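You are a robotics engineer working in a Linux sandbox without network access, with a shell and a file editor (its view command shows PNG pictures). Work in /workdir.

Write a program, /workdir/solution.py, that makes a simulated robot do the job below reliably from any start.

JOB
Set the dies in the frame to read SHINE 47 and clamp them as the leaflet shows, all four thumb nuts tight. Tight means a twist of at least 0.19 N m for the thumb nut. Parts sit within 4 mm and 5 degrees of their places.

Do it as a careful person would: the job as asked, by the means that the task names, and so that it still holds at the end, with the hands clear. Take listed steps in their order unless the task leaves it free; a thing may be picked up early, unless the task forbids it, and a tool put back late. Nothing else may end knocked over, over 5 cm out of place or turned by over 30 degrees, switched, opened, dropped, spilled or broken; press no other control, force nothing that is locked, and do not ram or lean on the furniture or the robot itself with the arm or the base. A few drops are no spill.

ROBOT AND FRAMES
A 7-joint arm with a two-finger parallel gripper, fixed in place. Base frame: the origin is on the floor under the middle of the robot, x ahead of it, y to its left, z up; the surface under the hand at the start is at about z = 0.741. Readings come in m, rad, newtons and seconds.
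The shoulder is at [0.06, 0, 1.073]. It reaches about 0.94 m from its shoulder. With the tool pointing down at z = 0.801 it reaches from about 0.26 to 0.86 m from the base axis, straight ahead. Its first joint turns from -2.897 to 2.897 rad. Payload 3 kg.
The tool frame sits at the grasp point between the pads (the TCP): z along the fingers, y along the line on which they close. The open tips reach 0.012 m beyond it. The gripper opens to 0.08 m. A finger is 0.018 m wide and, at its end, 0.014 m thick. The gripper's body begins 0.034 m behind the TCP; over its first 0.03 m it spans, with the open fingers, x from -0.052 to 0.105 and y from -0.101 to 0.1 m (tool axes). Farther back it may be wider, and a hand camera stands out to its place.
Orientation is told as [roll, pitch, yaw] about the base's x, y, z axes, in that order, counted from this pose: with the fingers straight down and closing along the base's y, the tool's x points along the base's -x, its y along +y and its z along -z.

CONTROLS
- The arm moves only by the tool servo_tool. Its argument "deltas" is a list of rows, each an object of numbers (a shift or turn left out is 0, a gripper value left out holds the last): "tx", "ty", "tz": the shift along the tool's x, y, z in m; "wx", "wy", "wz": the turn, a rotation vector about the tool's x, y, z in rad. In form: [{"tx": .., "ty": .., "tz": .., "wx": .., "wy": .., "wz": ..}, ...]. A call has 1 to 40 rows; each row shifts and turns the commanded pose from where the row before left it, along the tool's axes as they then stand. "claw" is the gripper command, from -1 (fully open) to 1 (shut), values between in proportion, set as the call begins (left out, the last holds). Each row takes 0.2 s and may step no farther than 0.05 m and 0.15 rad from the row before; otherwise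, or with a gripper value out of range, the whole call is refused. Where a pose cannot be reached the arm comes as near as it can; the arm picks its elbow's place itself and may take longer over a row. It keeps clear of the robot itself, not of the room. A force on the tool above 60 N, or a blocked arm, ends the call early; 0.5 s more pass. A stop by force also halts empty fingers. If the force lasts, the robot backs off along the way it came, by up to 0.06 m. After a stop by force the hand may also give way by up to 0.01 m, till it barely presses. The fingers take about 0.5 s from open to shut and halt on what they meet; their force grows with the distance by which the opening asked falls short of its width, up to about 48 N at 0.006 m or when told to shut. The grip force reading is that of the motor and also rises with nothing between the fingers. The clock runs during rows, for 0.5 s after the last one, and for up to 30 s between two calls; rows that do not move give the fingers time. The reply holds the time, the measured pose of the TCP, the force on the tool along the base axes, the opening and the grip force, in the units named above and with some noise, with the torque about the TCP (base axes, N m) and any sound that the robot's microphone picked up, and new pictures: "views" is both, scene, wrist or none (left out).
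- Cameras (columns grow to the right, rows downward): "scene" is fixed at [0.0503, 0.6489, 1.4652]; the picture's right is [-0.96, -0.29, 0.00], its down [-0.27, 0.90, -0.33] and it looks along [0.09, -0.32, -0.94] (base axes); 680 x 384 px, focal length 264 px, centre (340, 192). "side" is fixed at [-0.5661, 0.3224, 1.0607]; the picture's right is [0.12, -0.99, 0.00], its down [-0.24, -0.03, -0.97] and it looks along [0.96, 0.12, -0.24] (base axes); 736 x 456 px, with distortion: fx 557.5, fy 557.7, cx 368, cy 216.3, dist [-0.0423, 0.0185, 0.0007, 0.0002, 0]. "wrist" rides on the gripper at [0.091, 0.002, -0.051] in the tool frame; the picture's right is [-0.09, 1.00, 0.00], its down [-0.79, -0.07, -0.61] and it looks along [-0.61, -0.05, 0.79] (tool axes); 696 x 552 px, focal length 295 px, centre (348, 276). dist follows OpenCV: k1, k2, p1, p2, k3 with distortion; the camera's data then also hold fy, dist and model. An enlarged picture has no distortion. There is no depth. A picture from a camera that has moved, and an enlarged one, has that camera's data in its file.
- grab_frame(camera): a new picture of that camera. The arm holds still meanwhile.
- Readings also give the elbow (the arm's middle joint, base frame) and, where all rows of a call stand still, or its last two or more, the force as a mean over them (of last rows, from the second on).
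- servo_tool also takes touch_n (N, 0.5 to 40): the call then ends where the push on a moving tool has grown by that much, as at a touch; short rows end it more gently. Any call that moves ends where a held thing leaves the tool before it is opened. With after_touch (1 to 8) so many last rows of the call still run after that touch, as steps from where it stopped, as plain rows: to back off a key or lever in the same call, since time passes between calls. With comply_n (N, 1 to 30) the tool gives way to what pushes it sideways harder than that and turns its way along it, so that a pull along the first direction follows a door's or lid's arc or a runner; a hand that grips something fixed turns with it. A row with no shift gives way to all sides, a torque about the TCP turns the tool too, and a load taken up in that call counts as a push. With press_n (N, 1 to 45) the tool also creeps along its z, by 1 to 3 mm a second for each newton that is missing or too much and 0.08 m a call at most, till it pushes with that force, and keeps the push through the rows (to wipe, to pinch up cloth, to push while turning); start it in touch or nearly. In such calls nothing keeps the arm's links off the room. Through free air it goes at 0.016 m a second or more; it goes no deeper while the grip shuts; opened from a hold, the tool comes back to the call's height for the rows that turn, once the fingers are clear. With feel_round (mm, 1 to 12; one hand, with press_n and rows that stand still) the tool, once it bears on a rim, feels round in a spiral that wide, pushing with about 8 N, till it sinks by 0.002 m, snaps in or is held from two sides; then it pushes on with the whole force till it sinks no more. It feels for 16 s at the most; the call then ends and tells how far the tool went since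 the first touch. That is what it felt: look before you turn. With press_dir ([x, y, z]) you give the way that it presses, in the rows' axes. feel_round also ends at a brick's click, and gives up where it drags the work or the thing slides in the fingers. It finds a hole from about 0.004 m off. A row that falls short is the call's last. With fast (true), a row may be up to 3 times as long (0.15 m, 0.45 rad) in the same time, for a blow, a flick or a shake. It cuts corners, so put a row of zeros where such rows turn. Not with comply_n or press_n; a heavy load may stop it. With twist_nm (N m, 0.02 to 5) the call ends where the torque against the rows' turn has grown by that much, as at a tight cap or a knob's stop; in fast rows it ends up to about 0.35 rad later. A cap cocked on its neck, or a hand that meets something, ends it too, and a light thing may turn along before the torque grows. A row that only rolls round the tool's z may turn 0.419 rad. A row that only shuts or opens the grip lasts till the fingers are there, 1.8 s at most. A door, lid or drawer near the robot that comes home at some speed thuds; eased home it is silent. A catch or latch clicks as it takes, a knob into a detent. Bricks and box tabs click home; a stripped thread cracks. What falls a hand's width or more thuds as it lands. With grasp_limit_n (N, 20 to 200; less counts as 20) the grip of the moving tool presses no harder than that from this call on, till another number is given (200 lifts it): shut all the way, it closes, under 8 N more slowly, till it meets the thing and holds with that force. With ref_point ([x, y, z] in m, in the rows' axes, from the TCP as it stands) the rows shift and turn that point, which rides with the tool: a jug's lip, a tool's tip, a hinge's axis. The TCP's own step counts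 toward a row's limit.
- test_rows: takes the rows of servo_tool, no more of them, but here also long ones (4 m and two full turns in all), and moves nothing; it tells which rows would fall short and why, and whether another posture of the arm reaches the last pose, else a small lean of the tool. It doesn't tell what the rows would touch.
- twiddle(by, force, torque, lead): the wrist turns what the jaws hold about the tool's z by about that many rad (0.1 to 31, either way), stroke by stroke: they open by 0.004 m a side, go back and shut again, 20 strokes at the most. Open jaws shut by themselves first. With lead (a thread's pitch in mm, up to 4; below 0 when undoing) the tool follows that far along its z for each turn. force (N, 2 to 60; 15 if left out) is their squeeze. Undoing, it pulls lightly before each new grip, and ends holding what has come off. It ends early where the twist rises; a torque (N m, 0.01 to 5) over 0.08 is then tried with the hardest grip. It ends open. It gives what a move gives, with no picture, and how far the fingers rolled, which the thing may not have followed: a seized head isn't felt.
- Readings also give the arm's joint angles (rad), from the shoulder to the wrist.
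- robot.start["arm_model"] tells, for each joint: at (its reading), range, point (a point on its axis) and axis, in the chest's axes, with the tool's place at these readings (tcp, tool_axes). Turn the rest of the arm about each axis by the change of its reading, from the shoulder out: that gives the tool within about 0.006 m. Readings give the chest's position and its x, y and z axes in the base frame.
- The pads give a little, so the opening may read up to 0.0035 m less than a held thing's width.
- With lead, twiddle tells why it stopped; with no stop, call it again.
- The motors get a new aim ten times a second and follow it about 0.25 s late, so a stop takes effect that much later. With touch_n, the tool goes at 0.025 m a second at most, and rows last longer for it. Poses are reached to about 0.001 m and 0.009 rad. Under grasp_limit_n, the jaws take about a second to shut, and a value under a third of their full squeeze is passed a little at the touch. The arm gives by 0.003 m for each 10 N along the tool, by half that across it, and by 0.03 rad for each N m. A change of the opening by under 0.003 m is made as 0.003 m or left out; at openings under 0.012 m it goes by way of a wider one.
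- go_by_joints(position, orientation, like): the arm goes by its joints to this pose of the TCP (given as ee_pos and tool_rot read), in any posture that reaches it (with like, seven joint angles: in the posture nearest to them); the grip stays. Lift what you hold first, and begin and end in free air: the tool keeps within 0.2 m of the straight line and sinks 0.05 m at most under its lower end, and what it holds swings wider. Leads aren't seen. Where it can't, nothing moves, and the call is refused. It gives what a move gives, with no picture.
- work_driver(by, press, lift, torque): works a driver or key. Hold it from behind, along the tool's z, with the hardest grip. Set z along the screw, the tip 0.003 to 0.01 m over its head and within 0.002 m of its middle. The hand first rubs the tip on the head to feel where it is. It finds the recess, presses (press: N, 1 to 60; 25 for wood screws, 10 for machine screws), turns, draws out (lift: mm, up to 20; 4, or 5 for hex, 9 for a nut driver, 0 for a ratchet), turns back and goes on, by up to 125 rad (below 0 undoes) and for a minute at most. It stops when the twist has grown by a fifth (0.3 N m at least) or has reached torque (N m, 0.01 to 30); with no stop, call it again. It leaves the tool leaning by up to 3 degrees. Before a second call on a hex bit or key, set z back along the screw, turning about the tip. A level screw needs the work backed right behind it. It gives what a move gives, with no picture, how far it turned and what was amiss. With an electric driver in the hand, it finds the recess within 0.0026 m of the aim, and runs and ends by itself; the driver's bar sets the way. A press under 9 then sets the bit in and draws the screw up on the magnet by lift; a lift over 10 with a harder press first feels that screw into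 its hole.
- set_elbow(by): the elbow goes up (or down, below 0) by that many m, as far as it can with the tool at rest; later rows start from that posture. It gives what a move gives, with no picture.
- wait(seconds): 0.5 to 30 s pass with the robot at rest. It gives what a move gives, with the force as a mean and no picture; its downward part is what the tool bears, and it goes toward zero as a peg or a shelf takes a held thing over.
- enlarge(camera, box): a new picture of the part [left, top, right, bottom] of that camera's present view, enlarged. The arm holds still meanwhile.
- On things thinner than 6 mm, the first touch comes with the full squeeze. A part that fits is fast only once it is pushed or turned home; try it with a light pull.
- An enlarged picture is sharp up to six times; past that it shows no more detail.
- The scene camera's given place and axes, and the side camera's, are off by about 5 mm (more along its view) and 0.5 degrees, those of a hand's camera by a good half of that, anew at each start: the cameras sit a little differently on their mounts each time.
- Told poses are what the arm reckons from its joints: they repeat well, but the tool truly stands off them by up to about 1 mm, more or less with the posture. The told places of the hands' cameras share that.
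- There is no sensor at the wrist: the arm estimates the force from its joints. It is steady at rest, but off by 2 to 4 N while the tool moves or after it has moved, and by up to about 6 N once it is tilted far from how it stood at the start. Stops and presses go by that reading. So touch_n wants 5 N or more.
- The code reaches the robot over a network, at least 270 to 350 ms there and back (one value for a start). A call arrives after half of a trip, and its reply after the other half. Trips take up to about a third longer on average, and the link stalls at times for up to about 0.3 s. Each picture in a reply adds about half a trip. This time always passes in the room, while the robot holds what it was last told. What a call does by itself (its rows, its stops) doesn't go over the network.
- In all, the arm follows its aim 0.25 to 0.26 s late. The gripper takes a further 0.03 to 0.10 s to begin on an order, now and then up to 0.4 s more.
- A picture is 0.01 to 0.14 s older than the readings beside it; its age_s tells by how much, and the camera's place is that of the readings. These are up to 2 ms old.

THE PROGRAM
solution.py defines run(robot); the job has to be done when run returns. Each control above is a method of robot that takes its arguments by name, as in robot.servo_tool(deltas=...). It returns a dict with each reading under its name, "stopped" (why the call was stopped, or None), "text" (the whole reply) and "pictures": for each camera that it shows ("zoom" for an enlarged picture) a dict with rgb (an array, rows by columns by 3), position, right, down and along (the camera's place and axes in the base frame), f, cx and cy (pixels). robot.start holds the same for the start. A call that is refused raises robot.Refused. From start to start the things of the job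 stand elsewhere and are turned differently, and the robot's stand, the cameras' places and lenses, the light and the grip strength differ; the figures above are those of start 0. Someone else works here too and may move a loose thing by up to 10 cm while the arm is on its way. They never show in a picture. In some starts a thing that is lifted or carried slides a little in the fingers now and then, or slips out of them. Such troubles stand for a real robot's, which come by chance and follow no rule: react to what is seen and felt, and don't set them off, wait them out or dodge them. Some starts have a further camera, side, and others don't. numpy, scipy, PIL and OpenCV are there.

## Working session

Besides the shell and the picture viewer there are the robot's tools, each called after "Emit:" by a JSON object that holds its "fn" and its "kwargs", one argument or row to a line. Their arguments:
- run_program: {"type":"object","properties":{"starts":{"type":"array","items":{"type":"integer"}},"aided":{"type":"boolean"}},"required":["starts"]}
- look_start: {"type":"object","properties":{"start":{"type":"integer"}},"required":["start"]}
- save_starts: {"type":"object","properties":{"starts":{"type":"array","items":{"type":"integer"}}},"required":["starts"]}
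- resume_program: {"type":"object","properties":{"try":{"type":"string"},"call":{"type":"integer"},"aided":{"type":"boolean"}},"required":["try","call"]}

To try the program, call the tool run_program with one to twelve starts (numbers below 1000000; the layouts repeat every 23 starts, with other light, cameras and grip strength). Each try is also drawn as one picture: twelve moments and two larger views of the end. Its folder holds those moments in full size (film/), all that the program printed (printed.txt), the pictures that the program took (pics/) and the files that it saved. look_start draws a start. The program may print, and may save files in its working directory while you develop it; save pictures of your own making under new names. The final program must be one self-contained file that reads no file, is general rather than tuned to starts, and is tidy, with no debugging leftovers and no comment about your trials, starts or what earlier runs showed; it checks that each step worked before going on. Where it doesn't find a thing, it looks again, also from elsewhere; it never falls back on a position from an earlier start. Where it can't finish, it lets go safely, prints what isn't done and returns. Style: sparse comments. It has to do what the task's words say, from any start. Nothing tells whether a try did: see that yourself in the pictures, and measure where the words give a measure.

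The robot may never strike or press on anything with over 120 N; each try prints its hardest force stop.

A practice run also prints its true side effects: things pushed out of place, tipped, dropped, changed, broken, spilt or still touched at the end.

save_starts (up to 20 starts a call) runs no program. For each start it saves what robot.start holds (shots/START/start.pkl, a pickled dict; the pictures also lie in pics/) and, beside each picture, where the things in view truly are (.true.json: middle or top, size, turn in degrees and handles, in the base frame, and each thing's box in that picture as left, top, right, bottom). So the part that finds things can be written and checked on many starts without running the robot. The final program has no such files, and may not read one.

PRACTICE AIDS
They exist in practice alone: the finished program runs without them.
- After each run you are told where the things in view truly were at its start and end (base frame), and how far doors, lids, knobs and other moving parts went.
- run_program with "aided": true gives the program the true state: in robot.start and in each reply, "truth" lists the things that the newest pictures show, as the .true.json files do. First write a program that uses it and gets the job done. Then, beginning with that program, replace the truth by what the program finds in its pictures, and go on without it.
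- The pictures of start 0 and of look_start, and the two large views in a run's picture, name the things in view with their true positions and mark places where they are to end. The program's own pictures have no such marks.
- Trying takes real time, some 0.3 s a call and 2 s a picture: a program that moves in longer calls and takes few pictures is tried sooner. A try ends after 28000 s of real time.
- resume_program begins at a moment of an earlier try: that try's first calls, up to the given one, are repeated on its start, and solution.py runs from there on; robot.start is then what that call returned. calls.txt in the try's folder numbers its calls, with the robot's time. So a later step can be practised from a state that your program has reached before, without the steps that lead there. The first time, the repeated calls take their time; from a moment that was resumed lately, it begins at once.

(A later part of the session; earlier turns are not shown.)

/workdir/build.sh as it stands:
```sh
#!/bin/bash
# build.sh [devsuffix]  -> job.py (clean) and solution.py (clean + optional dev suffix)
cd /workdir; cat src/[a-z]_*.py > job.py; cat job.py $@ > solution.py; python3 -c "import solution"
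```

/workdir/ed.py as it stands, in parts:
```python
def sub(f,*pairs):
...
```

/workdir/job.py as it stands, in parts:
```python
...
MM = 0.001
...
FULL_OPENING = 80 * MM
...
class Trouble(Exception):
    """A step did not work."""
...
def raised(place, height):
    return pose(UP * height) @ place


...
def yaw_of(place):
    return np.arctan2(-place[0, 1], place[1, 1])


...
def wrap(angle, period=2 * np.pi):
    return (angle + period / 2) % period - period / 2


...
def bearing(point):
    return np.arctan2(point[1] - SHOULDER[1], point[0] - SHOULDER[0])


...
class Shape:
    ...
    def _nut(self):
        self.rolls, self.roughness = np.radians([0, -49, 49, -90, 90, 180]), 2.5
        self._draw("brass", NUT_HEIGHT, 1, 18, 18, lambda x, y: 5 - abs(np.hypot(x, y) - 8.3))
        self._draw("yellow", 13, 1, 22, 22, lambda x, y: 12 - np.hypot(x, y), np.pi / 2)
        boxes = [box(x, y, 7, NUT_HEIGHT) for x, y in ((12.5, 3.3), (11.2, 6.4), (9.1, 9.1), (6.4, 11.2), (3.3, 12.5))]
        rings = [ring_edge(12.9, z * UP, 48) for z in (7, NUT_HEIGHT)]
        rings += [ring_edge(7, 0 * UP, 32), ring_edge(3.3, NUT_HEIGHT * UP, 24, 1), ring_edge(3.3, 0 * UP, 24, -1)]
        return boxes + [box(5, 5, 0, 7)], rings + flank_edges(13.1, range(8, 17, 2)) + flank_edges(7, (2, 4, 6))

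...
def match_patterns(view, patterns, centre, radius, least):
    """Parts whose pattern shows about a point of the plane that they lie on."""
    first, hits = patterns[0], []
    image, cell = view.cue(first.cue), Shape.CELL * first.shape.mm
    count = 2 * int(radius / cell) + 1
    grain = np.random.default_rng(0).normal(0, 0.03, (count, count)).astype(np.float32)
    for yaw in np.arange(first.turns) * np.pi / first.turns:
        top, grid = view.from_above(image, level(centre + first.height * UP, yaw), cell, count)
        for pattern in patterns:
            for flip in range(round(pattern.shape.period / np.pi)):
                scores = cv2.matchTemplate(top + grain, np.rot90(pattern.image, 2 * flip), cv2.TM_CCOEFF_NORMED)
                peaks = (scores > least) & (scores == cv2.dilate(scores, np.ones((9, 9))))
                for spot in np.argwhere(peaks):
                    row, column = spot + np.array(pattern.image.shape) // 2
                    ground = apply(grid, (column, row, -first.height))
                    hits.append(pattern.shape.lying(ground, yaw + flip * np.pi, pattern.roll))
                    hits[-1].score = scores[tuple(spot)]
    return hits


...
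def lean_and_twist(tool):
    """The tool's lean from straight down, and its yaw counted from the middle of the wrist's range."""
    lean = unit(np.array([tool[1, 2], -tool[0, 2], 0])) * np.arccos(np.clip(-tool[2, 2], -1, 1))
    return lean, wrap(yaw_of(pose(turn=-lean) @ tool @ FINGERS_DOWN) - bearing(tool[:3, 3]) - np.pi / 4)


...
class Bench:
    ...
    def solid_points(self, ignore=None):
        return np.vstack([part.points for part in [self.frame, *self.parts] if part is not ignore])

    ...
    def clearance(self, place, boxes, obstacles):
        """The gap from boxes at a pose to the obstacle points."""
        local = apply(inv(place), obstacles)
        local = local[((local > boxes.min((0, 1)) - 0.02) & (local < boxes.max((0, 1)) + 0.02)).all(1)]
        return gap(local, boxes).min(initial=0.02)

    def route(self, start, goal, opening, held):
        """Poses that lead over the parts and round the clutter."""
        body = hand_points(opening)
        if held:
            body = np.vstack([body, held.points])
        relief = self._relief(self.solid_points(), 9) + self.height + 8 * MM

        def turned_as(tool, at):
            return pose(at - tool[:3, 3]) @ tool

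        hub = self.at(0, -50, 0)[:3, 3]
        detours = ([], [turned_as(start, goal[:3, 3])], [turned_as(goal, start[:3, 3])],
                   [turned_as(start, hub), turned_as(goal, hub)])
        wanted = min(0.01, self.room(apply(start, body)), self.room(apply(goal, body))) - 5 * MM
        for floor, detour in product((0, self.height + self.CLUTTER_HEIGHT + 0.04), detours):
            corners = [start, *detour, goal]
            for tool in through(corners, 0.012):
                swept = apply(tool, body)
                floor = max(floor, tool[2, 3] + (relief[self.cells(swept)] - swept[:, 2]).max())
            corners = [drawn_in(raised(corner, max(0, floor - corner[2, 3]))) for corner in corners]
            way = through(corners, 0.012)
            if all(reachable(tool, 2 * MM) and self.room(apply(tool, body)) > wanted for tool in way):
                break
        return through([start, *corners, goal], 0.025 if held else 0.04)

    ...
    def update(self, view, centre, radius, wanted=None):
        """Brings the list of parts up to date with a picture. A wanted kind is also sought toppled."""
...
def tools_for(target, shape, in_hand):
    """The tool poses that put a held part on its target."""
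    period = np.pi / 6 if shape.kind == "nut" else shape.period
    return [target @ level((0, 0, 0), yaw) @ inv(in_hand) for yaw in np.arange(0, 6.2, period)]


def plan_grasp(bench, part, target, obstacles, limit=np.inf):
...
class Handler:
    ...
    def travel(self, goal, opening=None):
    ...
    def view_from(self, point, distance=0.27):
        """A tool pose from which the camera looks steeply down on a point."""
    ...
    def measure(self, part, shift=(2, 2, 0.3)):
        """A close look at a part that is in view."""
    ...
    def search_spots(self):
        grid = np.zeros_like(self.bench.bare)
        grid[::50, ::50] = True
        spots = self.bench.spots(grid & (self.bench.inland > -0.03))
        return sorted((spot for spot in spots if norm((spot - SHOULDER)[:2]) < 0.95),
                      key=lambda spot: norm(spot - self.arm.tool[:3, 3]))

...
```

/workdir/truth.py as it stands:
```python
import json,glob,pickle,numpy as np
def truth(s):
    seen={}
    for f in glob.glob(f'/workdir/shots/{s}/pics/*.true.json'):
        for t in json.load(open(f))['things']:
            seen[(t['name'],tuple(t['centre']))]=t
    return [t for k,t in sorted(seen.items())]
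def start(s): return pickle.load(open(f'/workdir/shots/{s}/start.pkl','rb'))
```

```bash
cd /workdir && cat src/e_grasp.py src/f_survey.py
```

```text
# ---------------------------------------------------------------- grasps

# hold is the tool's pose on the held part; skew is how the fingers stand to it before they square it up.
Grasp = namedtuple("Grasp", "cost hold width opening final skew", defaults=(None, 0, 0, False, np.eye(4)))
ENDS, SIDES = (0, np.pi), (-np.pi / 2, np.pi / 2)
STEEPEST = 1.1


@cache
def upright_holds(shape):
    """Ways to hold a part, the preferred first. Only a final one can put it into the frame."""
    if shape.kind == "nut":
        ways = [(0, yaw, NUT_WIDTH, (0, 0, 7), 0) for yaw in np.arange(24) * np.pi / 12]
    elif shape.kind == "bar":
        ways = [(10 + abs(x) / 50 if x else 0, yaw, 20, (x, 0, 3.5), 0) for yaw in ENDS for x in range(-150, 151, 50)]
    else:
        ways = [(0, yaw, 62, (0, 0, 11), 0) for yaw in ENDS]
        ways += [(7.5 + abs(y) / 4 + z / 2 + 15 * abs(skew), yaw, shape.width, (0, y, z), skew)
                 for yaw, y, z, skew in product(SIDES, (0, -11, 11, -22, 22), (5, 9), (0, -0.4, 0.4))]
    options = []
    for (cost, yaw, width, tips, skew), pitch in product(ways, np.arange(-7, 8) * 0.13):
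        final = cost == 0 and abs(pitch) < (0.1 if shape.kind in ("nut", "bar") else 0.2)
        tips = np.multiply(tips, shape.mm) + 9 * MM * abs(np.sin(pitch)) * UP
        hold, width = upright_tool(tips, yaw, pitch) @ pose((0, 0, -FINGER_TIP)), width * shape.mm
        options.append(Grasp(max(cost, 0 if final else 10) + 22 * abs(pitch), hold, width, width + 0.028 * abs(skew),
                             final, level(tips, skew) @ pose(-tips)))
    return sorted(options, key=lambda option: option.cost)


def lean_to_set_down(held):
    """The tool's pitch that brings a held part as near upright as the table lets the hand."""
    hand, wanted = hand_points(0.05), np.arctan2(held.place[0, 2], -held.place[2, 2])
    for pitch in np.linspace(np.clip(wanted, -STEEPEST, STEEPEST), 0, 24):
        up = np.array([np.sin(pitch), 0, -np.cos(pitch)])
        if (hand @ up + 0.04 * hand[:, 2]).min() > (held.points @ up).min() + 2 * MM:
            break
    return pitch


@cache
def righting_holds(shape, up):
    """Ways to hold a part whose direction `up` points upward, first those that leave it most nearly upright."""
    if shape.kind == "nut":
        ways = [(yaw, NUT_WIDTH, (0, 0, z)) for yaw in np.arange(12) * np.pi / 6 for z in (12, 9.5)]
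    else:
        ways = [(yaw, 62, (x, 0, 15)) for yaw in ENDS for x in (0, -9, 9)]
        ways += [(yaw, shape.width, (0, y, 5)) for yaw in SIDES for y in (0, -32, 32)]
    options = []
    for (yaw, width, spot), pitch, aside in product(ways, np.arange(-36, 36) * np.pi / 36, (0, -5.5, 5.5)):
        hold = upright_tool(np.multiply(spot, shape.mm), yaw, pitch) @ pose((aside * MM, 0, -8 * MM))
        if -hold[:3, 2] @ up > np.cos(STEEPEST) and abs(hold[:3, 1] @ up) < 0.4:
            held = Part(shape, inv(hold))
            left = tilt_of(upright_tool((0, 0, 0), 0, lean_to_set_down(held)) @ held.place)
            if (apply(hold, hand_points(0.05)) @ up).min() > (shape.points @ up).min():
                options.append(Grasp(10 + 30 * max(left, 0.15) + abs(aside) / 5, hold, *[width * shape.mm] * 2))
    return sorted(options, key=lambda option: option.cost)


def holds(part):
    if part.toppled:
        return righting_holds(part.shape, tuple(part.place[2, :3].round(2)))
    return upright_holds(part.shape)


def awkwardness(bench, tool, opening, obstacles):
    """A cost for working with the hand at this pose; infinite where it cannot."""
    if not (reachable(tool) and reachable(raised(tool, 0.04))):
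        return np.inf
    points = apply(tool, hand_points(opening))
    clear = min(points[:, 2].min() - bench.height,
                *(bench.clearance(raised(tool, up), hand_boxes(opening), obstacles) for up in (0, 0.012)))
    if clear < 0.5 * MM:
        return np.inf
    snags = sum(norm((snag - tool)[:3, 3]) < 5 * MM and norm(turn_of(inv(snag) @ tool)) < 0.1 for snag in bench.snags)
    return (max(0, 3 - clear / MM) ** 2 + 0.6 * max(0, 8 - bench.room(points) / MM)
            + 0.15 * lean_and_twist(tool)[1] ** 2 + 6 * snags)


def tools_for(target, shape, in_hand):
    """The tool poses that put a held part on its target."""
    period = np.pi / 6 if shape.kind == "nut" else shape.period
    return [target @ level((0, 0, 0), yaw) @ inv(in_hand) for yaw in np.arange(0, 6.2, period)]


def plan_grasp(bench, part, target, obstacles, limit=np.inf):
    best = Grasp(np.inf)
    if part.toppled:
        obstacles = np.vstack([obstacles, part.points])
    for grasp in holds(part):
        if grasp.cost >= min(best.cost, limit):
            break
        if grasp.final and not any(map(reachable, tools_for(target, part.shape, inv(grasp.hold)))):
            grasp = grasp._replace(cost=grasp.cost + 10, final=False)
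        for spare, extra in ((13 * MM, 0), (6 * MM, 2)):
            opening = min(FULL_OPENING, grasp.opening + spare)
            cost = grasp.cost + extra + awkwardness(bench, part.place @ grasp.skew @ grasp.hold, opening, obstacles)
            if cost < min(best.cost, limit):
                best = grasp._replace(cost=cost, opening=opening)
    return best


def plan_set_down(bench, held, tool, opening, target, dragging):
    """A tool pose that leaves the held part on free table, where it can best be taken again."""
    now, obstacles = apply(tool, held.centre), bench.solid_points()
    release = upright_tool((0, 0, 0), yaw_of(tool), lean_to_set_down(held))
    release[:3, 3] -= (*apply(release, held.centre)[:2], apply(release, held.points)[:, 2].min())
    resting = Part(held.shape, release @ held.place).settled()
    step, turns = (0.01, (0, -0.1, 0.1)) if dragging else (0.03, np.arange(-3, 5) * np.pi / 4)
    moves = product(np.arange(-12, 13) * step, np.arange(-12, 13) * step, turns)
    best, least, easiest = None, np.inf, holds(resting)[0].cost
    for effort, x, y, turn in sorted((20 * np.hypot(x, y) + abs(turn), x, y, turn) for x, y, turn in moves):
        if effort >= least:
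            break
        spot = level((now[0] + x, now[1] + y, bench.height), turn)
        goal, part = spot @ release, Part(held.shape, spot @ resting.place)
        if not reachable(goal) or bench.inland[bench.cells(part.points[::7])].min() < 0.015 + 0.06 * part.toppled:
            continue
        if bench.clearance(part.place, part.shape.boxes, obstacles) < 0.012:
            continue
        if dragging and min(bench.clearance(way @ held.place, part.shape.boxes, obstacles)
                            for way in between(tool, goal, 0.01)) < 0:
            continue
        cost = effort + awkwardness(bench, goal, opening + 0.01, obstacles)
        if cost < least:
            cost += plan_grasp(bench, part, target, obstacles, easiest + min(9, least - cost)).cost - easiest
        if cost < least:
            best, least = goal, cost
    return best


def plan_push(bench, part, target):
    """Start and end for shut fingers that push a hemmed-in part along till it can be gripped."""
    obstacles, plans = bench.solid_points(part), [(np.inf, None, None)]
    for angle in yaw_of(part.place) + np.radians(range(0, 360, {"bar": 180, "nut": 30}.get(part.kind, 90))):
        way = level((0, 0, 0), angle)[:3, 0]
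        behind = part.centre + way * (((part.points - part.centre) @ way).min() - 0.02)
        behind[2] = part.points[:, 2].min() + FINGER_TIP + 4 * MM
        starts = [upright_tool(behind, angle + yaw) for yaw in SIDES + ENDS]
        cost, start = min(((awkwardness(bench, tool, 0, obstacles), tool) for tool in starts), key=itemgetter(0))
        for length in np.arange(0.02, 0.13, 0.015):
            pushed, end = part.moved(np.eye(4), way * length), pose(way * (length + 8 * MM)) @ start
            if np.isinf(cost) or not reachable(end) or bench.inland[bench.cells(pushed.centre)] < 0.02:
                break
            cost += 1 + 30 * (bench.clearance(pushed.place, part.shape.boxes, obstacles) < 0)
            plans.append((cost + plan_grasp(bench, pushed, target, obstacles, holds(part)[0].cost + 16).cost, start, end))
    cost, start, end = min(plans, key=itemgetter(0))
    if np.isinf(cost):
        raise Trouble(f"no way to grip or free the {part.kind}")
    return start, end


# ---------------------------------------------------------------- first look round

# Over the frame: x, y and height in m, yaw and pitch in degrees.
CALIBRATION_POSES = (
    (-0.2, 0, 0.22, 0, 0), (-0.14, 0, 0.075, 0, 0), (0, 0, 0.075, 0, 0), (0.1, 0, 0.075, 0, 0),
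    (0.1, 0, 0.14, 0, 25), (0.13, -0.02, 0.09, 45, 0), (0.13, 0, 0.075, 90, 0), (0, 0, 0.22, 90, 0),
    (0, -0.1, 0.14, 90, -20), (0, 0.03, 0.16, 90, 20), (-0.13, 0, 0.075, 90, 0), (-0.13, -0.02, 0.09, 135, 0),
    (-0.1, 0, 0.14, 180, 25), (-0.1, 0, 0.075, 180, 0), (0, 0, 0.075, 180, 0), (0.14, 0, 0.075, 180, 0),
    (0.2, 0, 0.22, 180, 0))


def sweep(arm):
    """Looks down from high up, from the hand's own bearing outward, till the frame's surroundings are seen."""
    bearings = list(bearing(arm.tool[:3, 3]) + 0.42 * np.arange(-7, 8))
    middle, frame, sights = bearings[7] - 0.1, None, []
    arm.rise(max(0, ROUGH_TABLE_HEIGHT + 0.38 - arm.tool[2, 3]))
    while bearings := sorted((b for b in bearings if abs(b) < 2.5), key=lambda b: abs(b - middle)):
        heading = bearings.pop(0)
        if frame and abs(heading - middle) > 1.1:
            break
        ground = level((*SHOULDER[:2], ROUGH_TABLE_HEIGHT), heading)
        arm.follow(between(arm.tool, ground @ upright_tool((0.51, 0, 0.38), 0, 0.26)))
        view, centre = arm.look(), apply(ground, (0.58, 0, 0))
        sights.append((view, centre))
        for place, scale in frame_candidates(view, centre):
            found, _ = fit_frame([view], place, scale, (14, 10, 7, 5, 3))
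            found.score -= abs(np.log(found.shape.mm / MM)) ** 2 * 8
            if found.score > (frame.score if frame else 0.8):
                frame, middle = found, bearing(found.centre)
    if frame is None:
        raise Trouble("the frame is not to be seen")
    return frame, sights


def survey(arm):
    """Finds the frame, calibrates the wrist camera on it, and maps the table."""
    frame, sights = sweep(arm)
    far_views, near_views = [view for view, _ in sights], []
    frame, _ = fit_frame(far_views, frame.place, frame.shape.mm / MM, (10, 7, 5, 3), calibrate=True)
    for *at, yaw, pitch in CALIBRATION_POSES:
        tool = frame.place @ upright_tool(at, *np.radians([yaw, pitch]))
        if reachable(tool):
            arm.follow(between(arm.tool, tool))
            near_views.append(arm.look())
    frame, arm.correction = fit_frame(near_views + far_views, frame.place, frame.shape.mm / MM,
                                      (10, 7, 5, 3, 2, 1.5, 1, 0.7, 0.7), calibrate=True)
    if frame.score < 0.7:
        raise Trouble("the frame could not be measured")
    arm.mount = arm.mount @ arm.correction
    for view in far_views:
        view.camera = view.camera @ arm.correction
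    bench = Bench(frame, far_views)
    for view, centre in sights:
        bench.update(view, centre, 0.36)
    return bench
```

```bash
cd /workdir && cat src/g_job.py; cat devlog.py inject.py lg.sh
```

```text
# ---------------------------------------------------------------- handling

class Handler:
    """Finds, takes and puts down loose parts."""

    def __init__(self, arm, bench):
        self.arm, self.bench, self.grips = arm, bench, 0

    def travel(self, goal, opening=None):
        arm = self.arm
        if abs(arm.joints[2]) > 1.2 and not arm.held:
            aloft = level((*SHOULDER[:2], self.bench.height), bearing(arm.tool[:3, 3])) @ upright_tool((0.5, 0, 0.42), 0)
            arm.follow(self.bench.route(arm.tool, aloft, arm.opening, None))
            if arm.error(aloft)[0] < 0.03:
                arm.straighten()
        arm.follow(self.bench.route(arm.tool, goal, opening or arm.opening, arm.held), opening)
        if arm.error(goal)[0] > 0.012:
            raise Trouble("the hand fell short of its pose")

    def descend(self, goal, opening=None):
        """Brings the empty fingers down to a pose, gently on the last stretch."""
        if self.arm.error(goal)[0] > 0.06:
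            self.travel(raised(goal, 0.035), opening)
        if self.arm.error(goal)[0] > 0.01:
            self.arm.settle(raised(goal, 0.02))
        if not self.arm.ease(goal):
            self.bench.snags.append(goal)
            raise Trouble("the fingers met something on their way down")

    def view_from(self, point, distance=0.27):
        """A tool pose from which the camera looks steeply down on a point."""
        options = []
        for turn, pitch in product((0, -0.5, 0.5, 1.0, 1.6, 2.9), (0.4, 0.25, 0.1, -0.05)):
            camera = upright_tool((0, 0, 0), bearing(point) + turn, pitch) @ self.arm.mount
            tool = drawn_in(pose(point - apply(camera, (0, -0.1 * distance, distance))) @ camera @ inv(self.arm.mount))
            sight = (tool @ self.arm.mount)[:3, 3] - point
            crowding = max(0, 0.02 - self.bench.room(apply(tool, hand_points(FULL_OPENING))))
            options.append((abs(turn) + 25 * norm(sight[:2]) + 200 * crowding + 100 * (not reachable(tool)), tool))
        return min(options, key=lambda option: option[0])[1]

    def scan(self, point, kind):
        with suppress(Trouble):
            self.travel(self.view_from(point), FULL_OPENING)
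        self.bench.update(self.arm.look(), point, 0.24, kind)

    def measure(self, part, shift=(2, 2, 0.3)):
        """A close look at a part that is in view."""
        view = self.arm.zoom(part.points)
        seen = self.bench.fitted(part, view, shift)
        if seen.score < 0.8:
            seen = best_of([seen, self.bench.fitted(part, view, shift, WIDE + CLOSE)])
        if seen.score < 0.6:
            raise Trouble(f"the {part.kind} is not where it was expected")
        part.place = seen.place
        return part

    def search_spots(self):
        grid = np.zeros_like(self.bench.bare)
        grid[::50, ::50] = True
        spots = self.bench.spots(grid & (self.bench.inland > -0.03))
        return sorted((spot for spot in spots if norm((spot - SHOULDER)[:2]) < 0.95),
                      key=lambda spot: norm(spot - self.arm.tool[:3, 3]))

    def locate(self, kind, target):
        """Looks for a loose part where one was last seen, and then all over the table."""
        def effort(part):
            if norm(part.centre - target[:3, 3]) < 0.04:
                return -np.inf
            return min(30, plan_grasp(self.bench, part, target, self.bench.solid_points(part)).cost) - 60 * part.score

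        spots, looked_at = self.search_spots(), None
        for _ in range(len(spots) + 10):
            part = min((p for p in self.bench.parts if p.kind == kind and not p.fixed), key=effort, default=None)
            if part and looked_at is not None and norm(part.centre - looked_at) < 0.04:
                try:
                    return self.measure(part)
                except Trouble:
                    self.bench.parts.remove(part)
            elif part or spots:
                looked_at = part.centre if part else spots.pop(0)
                self.scan(looked_at, kind)
        raise Trouble(f"the {kind} is not to be found")

    def seize(self, part, grasp):
        arm, bench = self.arm, self.bench
        lookout, along = raised(part.place @ grasp.skew @ grasp.hold, 0.04), 2
        if part.kind == "bar":
            # A bar's lengthwise place shows well only from over one of its ends.
            over_end = lookout @ pose((0.085, 0, 0))
            free = grasp.final and awkwardness(bench, over_end, grasp.opening, bench.solid_points()) < 5
            lookout, along = (over_end, 2) if free else (lookout, 0)
        self.travel(lookout, grasp.opening)
        expected = part.place
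        if norm(turn_of(inv(expected) @ self.measure(part, (along, 2, 0.3)).place)) > 0.3:
            raise Trouble(f"the {part.kind} lies otherwise than it seemed")
        self.descend(part.place @ grasp.skew @ grasp.hold)
        arm.grip(0)
        self.grips += 1
        if abs(arm.opening - grasp.width) > 4 * MM:
            raise Trouble(f"the grip missed the {part.kind}")
        bench.parts.remove(part)
        in_hand = inv(arm.tool) @ part.place @ grasp.skew
        arm.held = Part(part.shape, pose(in_hand[:3, 3] * (1, 0, 1), turn_of(inv(grasp.hold))))

    def let_go(self, rise=0.04):
        held, self.arm.held = self.arm.held, None
        if held:
            held = Part(held.shape, self.arm.tool @ held.place)
            self.bench.parts.append(held)
        self.arm.grip(self.arm.opening + 9 * MM)
        if rise:
            self.arm.rise(rise)
        return held

    def set_down(self, target):
        """Leaves the held part where it can be taken properly. A bar held off its middle is dragged there."""
        arm = self.arm
        dragging = abs(arm.held.centre[0]) > 0.04
        goal = plan_set_down(self.bench, arm.held, arm.tool, arm.opening, target, dragging)
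        if goal is None:
            arm.ease(raised(arm.tool, self.bench.height - apply(arm.tool, arm.held.points)[:, 2].min()))
        elif dragging:
            arm.ease(raised(goal, 0.5 * MM), touch=15)
        else:
            self.travel(raised(goal, 0.015))
            arm.ease(goal)
        self.let_go()

    def check_hold(self):
        """Measures the held part in the fingers; tells how far it has moved there."""
        held, tool = self.arm.held, self.arm.tool
        part = Part(held.shape, tool @ held.place)
        view = self.arm.zoom(part.points)
        slide, tip = {"bar": (0, 0.03), "nut": (0, 0.12)}.get(part.kind, (3, 0.12))
        sunk = best_of(refine(part.moved(tool, drop * MM * UP), view, tool, (0, 0.3, 2)) for drop in (0, 3, 6))
        tipped = best_of(refine(guess.moved(tool, 0 * UP, (0, way * tip, 0)), view, tool, (slide, 0.3, 2), (0, tip, 0))
                         for guess in (sunk, part) for way in (0, -1, 1, -2, 2))
        seen = likelier(sunk, tipped, 2 * MM)
        if seen.score < 0.5:
            raise Trouble(f"the {part.kind} does not show in the fingers as it should")
        if seen is tipped or (seen.centre - part.centre) @ tool[:3, 2] > 0:
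            self.arm.held = Part(held.shape, inv(tool) @ seen.place)
        return self.arm.held.distance(held)

    def push(self, part, target):
        start, end = plan_push(self.bench, part, target)
        self.arm.grip(0)
        self.descend(start)
        self.arm.ease(end, touch=15)
        part.place = pose(self.arm.tool[:3, 3] - start[:3, 3]) @ part.place
        self.arm.rise(0.04)

    def fetch(self, part, target):
        """Takes the part so that it can go to its target, or else moves it to where it can be so taken."""
        grasp = plan_grasp(self.bench, part, target, self.bench.solid_points(part))
        if grasp.hold is None:
            self.push(part, target)
            return False
        self.seize(part, grasp)
        if not grasp.final:
            self.set_down(target)
        return grasp.final

    def lower(self, target, height):
        """Carries the held part over its target and lowers it there, trying a little aside where it catches."""
        arm, kind = self.arm, self.arm.held.kind
        tool = min(filter(reachable, tools_for(target, arm.held.shape, arm.held.place)),
                   key=lambda tool: abs(lean_and_twist(tool)[1]), default=None)
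        if tool is None:
            raise Trouble(f"the {kind} is held the wrong way round")
        target = tool @ arm.held.place
        for nudge in (0 * UP, 0 * UP, *1.3 * MM * compass(4)):
            self.travel(raised(tool, height + 0.008))
            self.check_hold()
            tool = target @ pose(nudge) @ inv(arm.held.place)
            if self.bench.clearance(tool, hand_boxes(arm.opening), self.bench.solid_points()) < -MM:
                raise Trouble(f"the {kind} has slid too far in the fingers")
            arm.settle(raised(tool, height))
            # A bar that catches at one end tips in the fingers without being felt.
            if arm.ease(tool) and (kind != "bar" or self.check_hold() < 4 * MM):
                return
        raise Trouble(f"the {kind} caught on its way down")


# ---------------------------------------------------------------- the job

class Job(Handler):
    ATTEMPTS = 12

    @staticmethod
    def sits(part, target, slack):
        """Whether a part is on its target, within slack (mm) along the frame's axes."""
        off = inv(target) @ part.place
        turn = max(tilt_of(off), 0 if part.kind == "nut" else abs(wrap(yaw_of(off), part.shape.period)))
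        return (abs(off[:3, 3]) / MM < slack).all() and turn < {"bar": 0.016, "nut": 0.15}.get(part.kind, 0.05)

    def recover(self, target):
        if self.arm.held and self.arm.opening > 8 * MM:
            self.set_down(target)
        else:
            self.let_go()

    def persist(self, name, target, attempt):
        """Repeats an attempt till it tells of success, freeing the hand after any trouble."""
        troubled = False
        for _ in range(self.ATTEMPTS):
            try:
                if troubled:
                    self.recover(target)
                troubled = False
                if attempt():
                    return
            except Trouble as trouble:
                print(f"{name}: {trouble}; trying again")
                troubled = True
        raise Trouble(f"no success with the {name}")

    def install(self, kind, target, slack, put):
        """Finds and puts in a part till it is seen to sit on its target."""
        def attempt():
            part = self.locate(kind, target)
            if not self.sits(part, target, slack):
                part = put(part)
            if part:
                part.fixed = self.sits(part, target, slack)
            return part and part.fixed

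        self.persist(kind, target, attempt)

    def middle_of_gap(self, x):
        """The middle of the free stretch of the pocket about x."""
        taken = np.array([-POCKET_END, POCKET_END])
        for part in self.bench.parts:
            if part.fixed:
                taken = np.append(taken, apply(inv(self.bench.frame.place), part.points)[:, 0] / self.bench.mm)
        return (taken[taken < x].max() + taken[taken > x].min()) / 2

    def set_die(self, kind, x, press):
        """Lowers a die into the pocket beside its place and slides it there, pressing a little beyond."""
        def place(at):
            return self.bench.at(at, 0, POCKET_FLOOR + 0.4)

        def put(part):
            inside = self.sits(part, place(x), (8, 2, 2))
            if not self.fetch(part, place(x)):
                return None
            if not inside:
                self.lower(place(np.clip(self.middle_of_gap(x), x - 5, x + 5)), 0.024)
            off = inv(place(x + press)) @ self.arm.tool @ self.arm.held.place
            self.arm.ease(pose(-off[0, 3] * place(x)[:3, 0]) @ self.arm.aim(), touch=15)
            return self.measure(self.let_go())

        for die in self.bench.parts:
            die.fixed &= die.kind != kind
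        if kind == "spacer":
            x = self.middle_of_gap(x)
        self.install(kind, place(x), (1.5 if press else 2, 2, 2), put)

    def check_row(self):
        """Looks over the whole row, and sets again whatever is not in its place."""
        def attempt():
            self.travel(self.view_from(bench.frame.centre), FULL_OPENING)
            view, amiss = self.arm.zoom(bench.frame.points), dict(ROW)
            for part in bench.parts:
                if part.fixed and (seen := bench.fitted(part, view, (2, 2, 0.3))).score > 0.58:
                    if self.sits(seen, bench.at(ROW[part.kind][0], 0, POCKET_FLOOR), (3, 3, 3)):
                        del amiss[part.kind]
            grips = self.grips
            for kind, place in amiss.items():
                self.set_die(kind, *place)
            return grips == self.grips

        bench = self.bench
        self.persist("row", bench.frame.place, attempt)

    def lay_bar(self, y):
        # The inner finger has to stay over the dies, so the bar slides down the last of the studs by itself.
        seat, on_studs = self.bench.at(0, y, RAIL_TOP), self.bench.at(0, y, POCKET_FLOOR + DIE_HEIGHT - 1)

        def put(part):
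            if not self.fetch(part, on_studs):
                return None
            self.lower(on_studs, 0.016)
            bar = self.let_go(rise=0.08)
            bar.place = raised(bar.place, seat[2, 3] - bar.place[2, 3])
            return self.measure(bar, (0.5, 2, 0.3))

        self.install("bar", seat, (4, 3, 3), put)

    def turn_nut(self, place, angle):
        tips = place[:3, 3] + 8 * self.bench.mm * UP
        tool = upright_tool(tips, bearing(tips) + np.pi / 4) @ pose((0, 0, -FINGER_TIP))
        self.descend(tool, NUT_WIDTH * self.bench.mm + 0.012)
        return self.arm.twiddle(angle)

    def fit_nut(self, x, y):
        seat, on_thread = self.bench.at(x, y, RAIL_TOP + BAR_HEIGHT), self.bench.at(x, y, STUD_TOP - 5)

        def put(nut):
            if self.sits(nut, on_thread, (4, 4, 9)):
                nut.place = on_thread
            elif self.fetch(nut, on_thread):
                self.lower(on_thread, 0.01)
                nut = self.let_go(rise=0)
            else:
                return None
            turned, tight = 0, False
            while turned < 55 and not tight:
                angle, tight = self.turn_nut(nut.place, 14)
                nut.place = raised(nut.place, max(seat[2, 3] - nut.place[2, 3], -angle / (2 * np.pi) * PITCH * MM))
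                turned += max(angle, 5)
            self.arm.rise(0.04)
            return self.measure(nut, (0.5, 0.5, 3))

        self.install("nut", seat, (3, 3, 1.5), put)

    def tighten(self):
        """Goes round the nuts till each is felt to be tight, and gives each a firm stroke more."""
        def attempt():
            for stud in list(loose):
                _, tight = self.turn_nut(self.bench.at(*stud, RAIL_TOP + BAR_HEIGHT), 3)
                self.arm.wring(0.55)
                self.arm.rise(0.03)
                if tight:
                    loose.remove(stud)
            return not loose

        loose = list(STUDS.values())
        self.persist("nuts", self.bench.frame.place, attempt)

    def withdraw(self):
        if self.arm.held:
            self.recover(self.bench.frame.place)
        self.let_go()
        self.travel(self.view_from(self.bench.frame.centre, 0.3))


# Each die's place along the pocket and the way it is pressed there. The slack is gathered about the spacer.
ROW = {kind: (-POCKET_END + (i + 0.5) * DIE_WIDTH, -0.9) for i, kind in enumerate("SHINE")}
ROW |= {kind: (POCKET_END - (i + 0.5) * DIE_WIDTH, 0.9) for i, kind in enumerate("74")}
ROW["spacer"] = ((ROW["E"][0] + ROW["4"][0]) / 2, 0)
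STUDS = {"back left": (-STUD_X, STUD_Y), "back right": (STUD_X, STUD_Y),
         "front right": (STUD_X, -STUD_Y), "front left": (-STUD_X, -STUD_Y)}
STEPS = [*((f"setting {kind}", Job.set_die, kind, *ROW[kind]) for kind in "SHINE"),
         ("setting 4", Job.set_die, "4", ROW["4"][0] - 3.5, 0),
         ("setting 7", Job.set_die, "7", *ROW["7"]),
         ("closing up 47", Job.set_die, "4", *ROW["4"]),
         ("setting the spacer", Job.set_die, "spacer", *ROW["spacer"]),
         ("checking the row", Job.check_row),
         ("laying the back bar", Job.lay_bar, STUD_Y),
         ("laying the front bar", Job.lay_bar, -STUD_Y),
         *((f"fitting the {name} nut", Job.fit_nut, *stud) for name, stud in STUDS.items()),
         ("tightening the nuts", Job.tighten)]


def run(robot):
    arm, job, steps = Arm(robot), None, list(STEPS)
    try:
        job = Job(arm, survey(arm))
        while steps:
            name, action, *arguments = steps[0]
            action(job, *arguments)
            print("Done:", name)
            steps.pop(0)
    except (Trouble, robot.Refused) as trouble:
        print(f"Stopped: {trouble}. Not done:", ", ".join(step[0] for step in steps))
    for _ in range(3 if job else 0):
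        try:
            job.withdraw()
            break
        except (Trouble, robot.Refused) as trouble:
            print(f"Withdrawing: {trouble}")


# ======== DEV ONLY ========
import pickle as _pk, time as _time, traceback as _tb, sys as _sys
np.set_printoptions(suppress=True, precision=1, linewidth=200)
_LOG = []; _D = dict(views={}, fits=[], scans=[]); _S = dict(n=0, clock=0, bench=None, truth=None)
def _log(*a): _LOG.append(f"[{_S['n']} {_S['clock']:.0f}s] " + ' '.join(map(str, a)))
class _Robot:
    def __init__(s, r): s._r = r; s.start = r.start; s.Refused = r.Refused
    def __getattr__(s, name):
        f = getattr(s._r, name)
        def call(**kw):
            _S['n'] += 1
            r = f(**kw); _S['clock'] = r.get('clock', _S['clock'])
            j = r.get('joint angles')
            if j and (int(abs(j[2]) / .6) != _S.get('j', 0) or name == 'go_by_joints'):
                _S['j'] = int(abs(j[2]) / .6); _log(' joints', name, np.array(j), r['ee_pos'])
            if r.get('truth'): _S['truth'] = r['truth']
            snd = [l for l in r['text'].split('\n') if any(w in l for w in ('sound', 'thud', 'crack', 'click', 'heard'))]
            if r['stopped'] or name == 'twiddle' or snd or 'press_n' in kw:
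                _log(name, {k: (round(v, 2) if isinstance(v, float) else v) for k, v in kw.items() if k != 'deltas'}, '->', (r['stopped'] or '')[:60], r.get('ee_pos'), r.get('wrist_force'), 'w', r.get('width'), r.get('fingers rolled', ''), snd or '')
            return r
        return call
_vi = View.__init__
def _view_init(s, picture, tool, opening, correction):
    _vi(s, picture, tool, opening, correction); s.n = _S['n']
    _D['views'][s.n] = dict(pic={k: v for k, v in picture.items() if k != 'rgb'}, tool=tool, opening=opening, correction=correction, truth=_S['truth'])
View.__init__ = _view_init
def _ps(T, base=None):
    L = inv(_S['bench'].frame.place if base is None else base) @ T
    return f"{L[:3,3]*1e3} yaw {np.degrees(yaw_of(L)):.1f} tilt {np.degrees(tilt_of(L)):.1f}"
def _hook(owner, name, after=None, before=None):
    f = owner[name] if isinstance(owner, dict) else getattr(owner, name)
    def g(*a, **k):
        c = before(*a, **k) if before else None
        r = f(*a, **k)
        if after: after(r, c, *a, **k)
        return r
    if isinstance(owner, dict): owner[name] = g
    else: setattr(owner, name, g)
def _after_measure(r, c, b, part, view, shift, reaches=CLOSE):
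    if reaches != WIDE:
        d = inv(c) @ r.place
        _log(' measure', part.kind, _ps(r.place), 'd', d[:3, 3] * 1e3, f'q {r.score:.2f}', *_S['alt'])
        _D['fits'].append(('measure', part.kind, view.n, c, r.place, r.score))
        _D.setdefault('screens', {})[view.n] = [(p.kind, p.place, p.fixed) for p in view.screens]
def _before_measure(b, part, *a, **k):
    _S['alt'] = []; return part.place
_hook(Bench, 'fitted', _after_measure, _before_measure)
def _after_likelier(r, c, a, b, apart):
    d = inv(a.place) @ b.place
    _S['alt'].append(f"| {a.score:.2f}>{b.score:.2f} {(apply(d, a.shape.middle) - a.shape.middle)*1e3}{np.degrees(turn_of(d))}" + (' TAKEN' if r is b else ''))
_hook(globals(), 'likelier', _after_likelier)
def _after_survey(b, c, arm):
    _S['bench'] = b; _D.update(frame=b.frame.place, scale=b.mm / MM, correction=arm.correction, bare=np.packbits(b.bare), parts0=[(p.kind, p.place, p.score) for p in b.parts])
    _log('frame', np.round(b.frame.place[:3, 3] * 1e3, 1), f'yaw {np.degrees(yaw_of(b.frame.place)):.2f} S {b.mm/MM:.4f} q {b.frame.score:.2f} cal', arm.correction[:3, 3] * 1e3, turn_of(arm.correction) * 1e3, 'parts', ''.join(sorted(p.kind[0] + '!' * bool(p.toppled) for p in b.parts)))
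_hook(globals(), 'survey', _after_survey)
def _after_update(r, c, b, view, centre, radius, wanted=None):
    new = [p for p in b.parts if p not in c]; gone = [p for p in c if p not in b.parts]
    _D['scans'].append((view.n, centre, radius, [(p.kind, p.place, p.fixed) for p in c]))
    same = lambda p, qs: any(q.kind == p.kind and norm(q.centre - p.centre) < 0.004 for q in qs)
    new, gone = [p for p in new if not same(p, gone)], [p for p in gone if not same(p, new)]
    if _S['bench'] and (new or gone):
        f = lambda ps: ' '.join(f"{p.kind}{apply(inv(b.frame.place), p.place[:3,3])*1e3}t{np.degrees(tilt_of(p.place)):.0f}q{p.score:.2f}".replace('  ', ' ') for p in ps)
        _log(' scan +', f(new), '-', f(gone))
_hook(Bench, 'update', _after_update, lambda b, *a: list(b.parts))
def _after_hold(r, c, h, *a, **k):
    p = h.arm.held; _log(' hold', p.kind, f'moved {r*1e3:.1f}', *_S['alt'])
    _D['fits'].append(('hold', p.kind, _S['n'], h.arm.tool @ c.place, h.arm.tool @ p.place, p.score))
def _before_hold(h):
    _S['alt'] = []; return h.arm.held
_hook(Handler, 'check_hold', _after_hold, _before_hold)
_hook(Handler, 'seize', lambda r, c, h, part, g: _log(' seized', part.kind, f'w {h.arm.opening*1e3:.1f}/{g.width*1e3:.1f}'),
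      lambda h, part, g: _log(' grasp', part.kind, f'cost {g.cost:.1f} final {g.final} r {norm((part.centre-SHOULDER)[:2]):.3f}', _ps(g.hold @ FINGERS_DOWN, np.eye(4))))
_hook(Handler, 'set_down', lambda r, c, h, *a, **k: _log(' set down', _ps(h.bench.parts[-1].place)))
def _after_ease(r, c, arm, goal, **k):
    e = (inv(goal) @ arm.tool)[:3, 3] * 1e3
    if norm(e) > 0.9: _log(' ease', r, e, arm.reading['wrist_force'])
_hook(Arm, 'ease', _after_ease)
_print = print
def print(*a):
    _log('>>', *a)
    if not str(a[0]).startswith('Done:'): _print(f"[{_S['n']}]", *a)
_run = run
def run(robot):
    t = _time.process_time()
    try: _run(_Robot(robot))
    except Exception: _print(_tb.format_exc()[-900:]); _log(_tb.format_exc())
    finally:
        open('log.txt', 'w').write('\n'.join(_LOG) + f'\ncpu {_time.process_time()-t:.0f}\n'); _pk.dump(_D, open('dev.pkl', 'wb'))

# ======== FAULT INJECTION (dev only) ========
_lower = Handler.lower; _I = dict(rng=None, done=set())
def _lower_faulty(h, target, height):
    arm = h.arm; kind = arm.held.kind; key = (kind, *np.round(target[:2, 3] / .03)) if len(kind) == 3 else kind
    rng = _I['rng'] = _I['rng'] or np.random.default_rng(int(abs(arm.robot.start['ee_pos'][0]) * 1e4) + SEED)
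    if key in _I['done']: return _lower(h, target, height)
    _I['done'].add(key)
    if rng.random() > CHANCE.get(kind, CHANCE['die']): return _lower(h, target, height)
    tool = min(filter(reachable, tools_for(target, arm.held.shape, arm.held.place)), key=lambda t: abs(lean_and_twist(t)[1]))
    way = h.bench.route(arm.tool, raised(tool, height + .008), arm.opening, arm.held)
    way = way[:max(3, int(len(way) * rng.uniform(.3, 1)))]
    arm.follow(way)
    if kind in ('nut', 'spacer') and rng.random() < .7:
        arm.follow(between(arm.tool, raised(arm.tool, .03) @ pose(turn=(0, rng.uniform(.5, 1.0), 0))))
    _log('INJECT drop', kind, _ps(arm.tool @ arm.held.place))
    arm.grip(arm.opening + .008); arm.rise(.02); arm.grip(0)
    raise Trouble('injected slip')
Handler.lower = _lower_faulty
SEED, CHANCE = 0, dict(die=.3, spacer=.7, bar=.5, nut=.7)
L () 
{ 
    cut -c1-${4:-150} runs/$1/log.txt | sed -n "/$2/,\$p" | head -$3 | tr -s ' ';
    echo
}
```

```bash
cd /workdir && cat ed.py && cat > /tmp/e.py <<'EOF'
from ed import sub
sub('a', ("[0, -49, 49, -90, 90, 180]", "[0, -55, 55, -90, 90, 180]"))
sub('b', ("count = 2 * int(radius / cell) + 1\n", "count = 2 * int(radius / cell + 0.4 * max(first.image.shape)) + 1\n"))
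sub('d', ('''    def route(self, start, goal, opening, held):''', '''    def covered(self, part):
        return self.clearance(raised(part.place, 8 * MM), part.shape.boxes, self.solid_points(part)) < -2 * MM

    def route(self, start, goal, opening, held):'''))
sub('g', ('''            self.travel(self.view_from(point), FULL_OPENING)
        self.bench.update(''', '''            self.travel(self.view_from(point, 0.34 if kind == "bar" else 0.27), FULL_OPENING)
        self.bench.update('''),
 ('''        if seen.score < 0.6:
            raise Trouble(f"the {part.kind} is not where''', '''        if seen.score < (0.42 if seen.toppled else 0.6):
            raise Trouble(f"the {part.kind} is not where'''),
 ('''        def effort(part):
            if norm(part.centre - target[:3, 3]) < 0.04:
                return -np.inf
            return min(30, plan_grasp(self.bench, part, target, self.bench.solid_points(part)).cost) - 60 * part.score

        spots, looked_at = self.search_spots(), None
        for _ in range(len(spots) + 10):
            part = min((p for p in self.bench.parts if p.kind == kind and not p.fixed), key=effort, default=None)
            if part and looked_at is not None and norm(part.centre - looked_at) < 0.04:
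                try:
                    return self.measure(part)
                except Trouble:
                    self.bench.parts.remove(part)
''', '''        def in_view(part):
            return norm(part.centre - looked_at) < 0.04

        def effort(part):
            if norm(part.centre - target[:3, 3]) < 0.04:
                return -np.inf
            grasp = plan_grasp(bench, part, target, bench.solid_points(part))
            return min(30, grasp.cost) + 50 * bench.covered(part) - 60 * part.score - 12 * in_view(part)

        bench, spots, looked_at = self.bench, self.search_spots(), np.inf
        for _ in range(len(spots) + 10):
            part = min((p for p in bench.parts if p.kind == kind and not p.fixed), key=effort, default=None)
            if part and in_view(part):
                try:
                    return self.measure(part)
                except Trouble:
                    bench.parts.remove(part)
'''),
 ("        if seen.score < 0.5:\n            raise Trouble(f\"the {part.kind} does not show", "        if seen.score < 0.38:\n            raise Trouble(f\"the {part.kind} does not show"),
 ('''        arm, kind = self.arm, self.arm.held.kind
        tool = min(filter(reachable, tools_for(target, arm.held.shape, arm.held.place)),
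                   key=lambda tool: abs(lean_and_twist(tool)[1]), default=None)
''', '''        def turning(tool):
            twist = lean_and_twist(tool)[1]
            swing = bearing(tool[:3, 3]) - bearing(arm.tool[:3, 3])
            return abs(twist + swing - lean_and_twist(arm.tool)[1]) + (1.5 if kind == "nut" else 0.4) * abs(twist)

        arm, kind = self.arm, self.arm.held.kind
        tool = min(filter(reachable, tools_for(target, arm.held.shape, arm.held.place)), key=turning, default=None)
'''))
EOF
PYTHONPATH=/workdir python3 /tmp/e.py && ./build.sh devlog.py && cat t5.py && cat t14.py
```

```text
def sub(f,*pairs):
    import glob
    f=glob.glob('/workdir/src/'+f+'_*.py')[0] if len(f)==1 else f
    s=open(f).read()
    for p in pairs:
        assert s.count(p[0])==1,(f,p[0],s.count(p[0]))
        if len(p)==2: s=s.replace(*p)
        else:
            i=s.index(p[0]); j=s.index(p[1],i+1) if p[1] else len(s); s=s[:i]+p[2]+s[j:]
    open(f,'w').write(s)
from t2 import *
for s in (1,2,3,4,9,10,15,19,21,22):
    Vs,C,f=load(s); b=Bench(f,Vs); t=time.time()
    for v,c in zip(Vs,C): b.update(v,c,.36)
    t1=time.time(); o=[]
    for p in sorted(b.parts,key=lambda p:p.kind):
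        g=plan_grasp(b,p,b.at(0,0,8),b.solid_points(p))
        o.append(f"{p.kind[:2]}:{g.cost:.0f}"+('' if g.final else f"!(r{norm((p.centre-SHOULDER)[:2]):.3f})"))
    print(s,len(b.parts),' '.join(o),round(t1-t,1),round(time.time()-t1,1))
from rp import *
from t2 import KIND
from truth import truth
import sys
def layout(s):
    d=sorted(glob.glob(f'runs/*_start{s}/dev.pkl'))
    T=[t for t in truth(s) if t['name'] in KIND]
    if d and 'bare' in pickle.load(open(d[-1],'rb')): b=Run(d[-1].split('/')[1]).bench()
    else:
        S=[t for t in T if 'bar' in t['name']][0]['size'][0]/.316; z=np.mean([t['foot_top_z'][0] for t in T]); c=np.mean([t['centre'] for t in T],0)
        b=Bench.__new__(Bench); b.shapes={k:Shape(k,S) for k in (*GLYPHS,'spacer','bar','nut','frame')}
        b.frame=Part(Shape('frame',.01),level((*c[:2],z),bearing(c)-np.pi/2)); b.height=z; b.mm=S*MM; b.parts=[]; b.bare=np.ones((401,401),bool); b.bare[-30:]=0; b._map_clutter()
    b.parts=[b.shapes[KIND[t['name']]].lying(np.array([*t['centre'][:2],b.height]),np.radians(t['yaw'])) for t in T]
    return b
if __name__=='__main__':
  rng=np.random.default_rng(0); bad=n=0
  for s in range(23):
    b=layout(s); o=[]
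    for p in b.parts:
        if p.kind in 'F1': continue
        g=plan_grasp(b,p,b.at(0,0,8),b.solid_points(p))
        if g.cost>22: o.append(f"{p.kind[:2]}:{g.cost:.0f}(r{norm((p.centre-SHOULDER)[:2]):.3f})")
        if p.kind=='bar': continue
        for k in range(int(sys.argv[1])):
            q=p.moved(np.eye(4),compass(1,rng.random())[0]*rng.uniform(.05,.1)); obs=b.solid_points(p); r=norm((q.centre-SHOULDER)[:2])
            if b.clearance(q.place,q.shape.boxes,obs)<.008 or r>.9 or r<.28: continue
            n+=1
            if plan_grasp(b,q,b.at(0,0,8),obs).hold is None: bad+=1; o.append(f"[{p.kind[:2]} r{r:.2f} c{b.clearance(q.place,q.shape.boxes,obs)*1e3:.0f}]")
    if o: print(s,' '.join(o))
  print(bad,n)
```

```bash
cd /workdir && cat > /tmp/e.py <<'EOF'
from ed import sub
sub('g', ('''            twist = lean_and_twist(tool)[1]
            swing = bearing(tool[:3, 3]) - bearing(arm.tool[:3, 3])
            return abs(twist + swing - lean_and_twist(arm.tool)[1]) + (1.5 if kind == "nut" else 0.4) * abs(twist)
''', '''            swing = abs(wrap(yaw_of(tool) - yaw_of(arm.tool)))
            return abs(lean_and_twist(tool)[1]) + (2.5 * swing if kind == "bar" else 0)
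'''))
EOF
PYTHONPATH=/workdir python3 /tmp/e.py && ./build.sh devlog.py && timeout 560 python3 t5.py
```

```text
1 16 1:3 4:0 7:0 E:24!(r0.875) F:0 H:0 I:0 N:0 S:16!(r0.840) ba:1 ba:14!(r0.585) nu:0 nu:0 nu:0 nu:0 sp:0 13.6 2.1
2 16 1:0 4:0 7:0 E:0 F:0 H:19!(r0.842) I:0 N:0 S:0 ba:1 ba:5 nu:0 nu:0 nu:13!(r0.795) nu:0 sp:16!(r0.652) 12.2 1.7
3 16 1:0 4:0 7:0 E:0 F:0 H:0 I:0 N:0 S:0 ba:1 ba:2 nu:0 nu:0 nu:6 nu:0 sp:0 13.2 2.0
4 16 1:0 4:0 7:0 E:0 F:0 H:17 I:0 N:0 S:0 ba:0 ba:0 nu:0 nu:0 nu:0 nu:0 sp:0 10.0 2.1
9 16 1:0 4:13!(r0.749) 7:0 E:0 F:0 H:0 I:0 N:0 S:22!(r0.856) ba:0 ba:inf!(r0.534) nu:0 nu:3 nu:0 nu:16!(r0.668) sp:0 13.6 7.4
10 16 1:0 4:0 7:0 E:0 F:0 H:0 I:21!(r0.866) N:16!(r0.826) S:0 ba:0 ba:0 nu:0 nu:1 nu:0 nu:7 sp:0 11.4 2.1
15 16 1:0 4:0 7:0 E:16!(r0.833) F:0 H:10!(r0.632) I:0 N:2 S:0 ba:1 ba:1 nu:0 nu:2 nu:0 nu:0 sp:0 15.7 1.8
19 16 1:0 4:0 7:0 E:16!(r0.839) F:0 H:16!(r0.826) I:16!(r0.777) N:0 S:0 ba:0 ba:0 nu:0 nu:28!(r0.828) nu:17!(r0.841) nu:0 sp:0 12.3 2.5
21 16 1:0 4:0 7:0 E:0 F:0 H:0 I:0 N:0 S:0 ba:0 ba:2 nu:0 nu:0 nu:0 nu:0 sp:0 17.1 2.1
22 16 1:0 4:13!(r0.802) 7:3 E:24!(r0.881) F:0 H:0 I:0 N:3 S:0 ba:0 ba:0 nu:0 nu:0 nu:0 nu:0 sp:0 15.7 2.2
```

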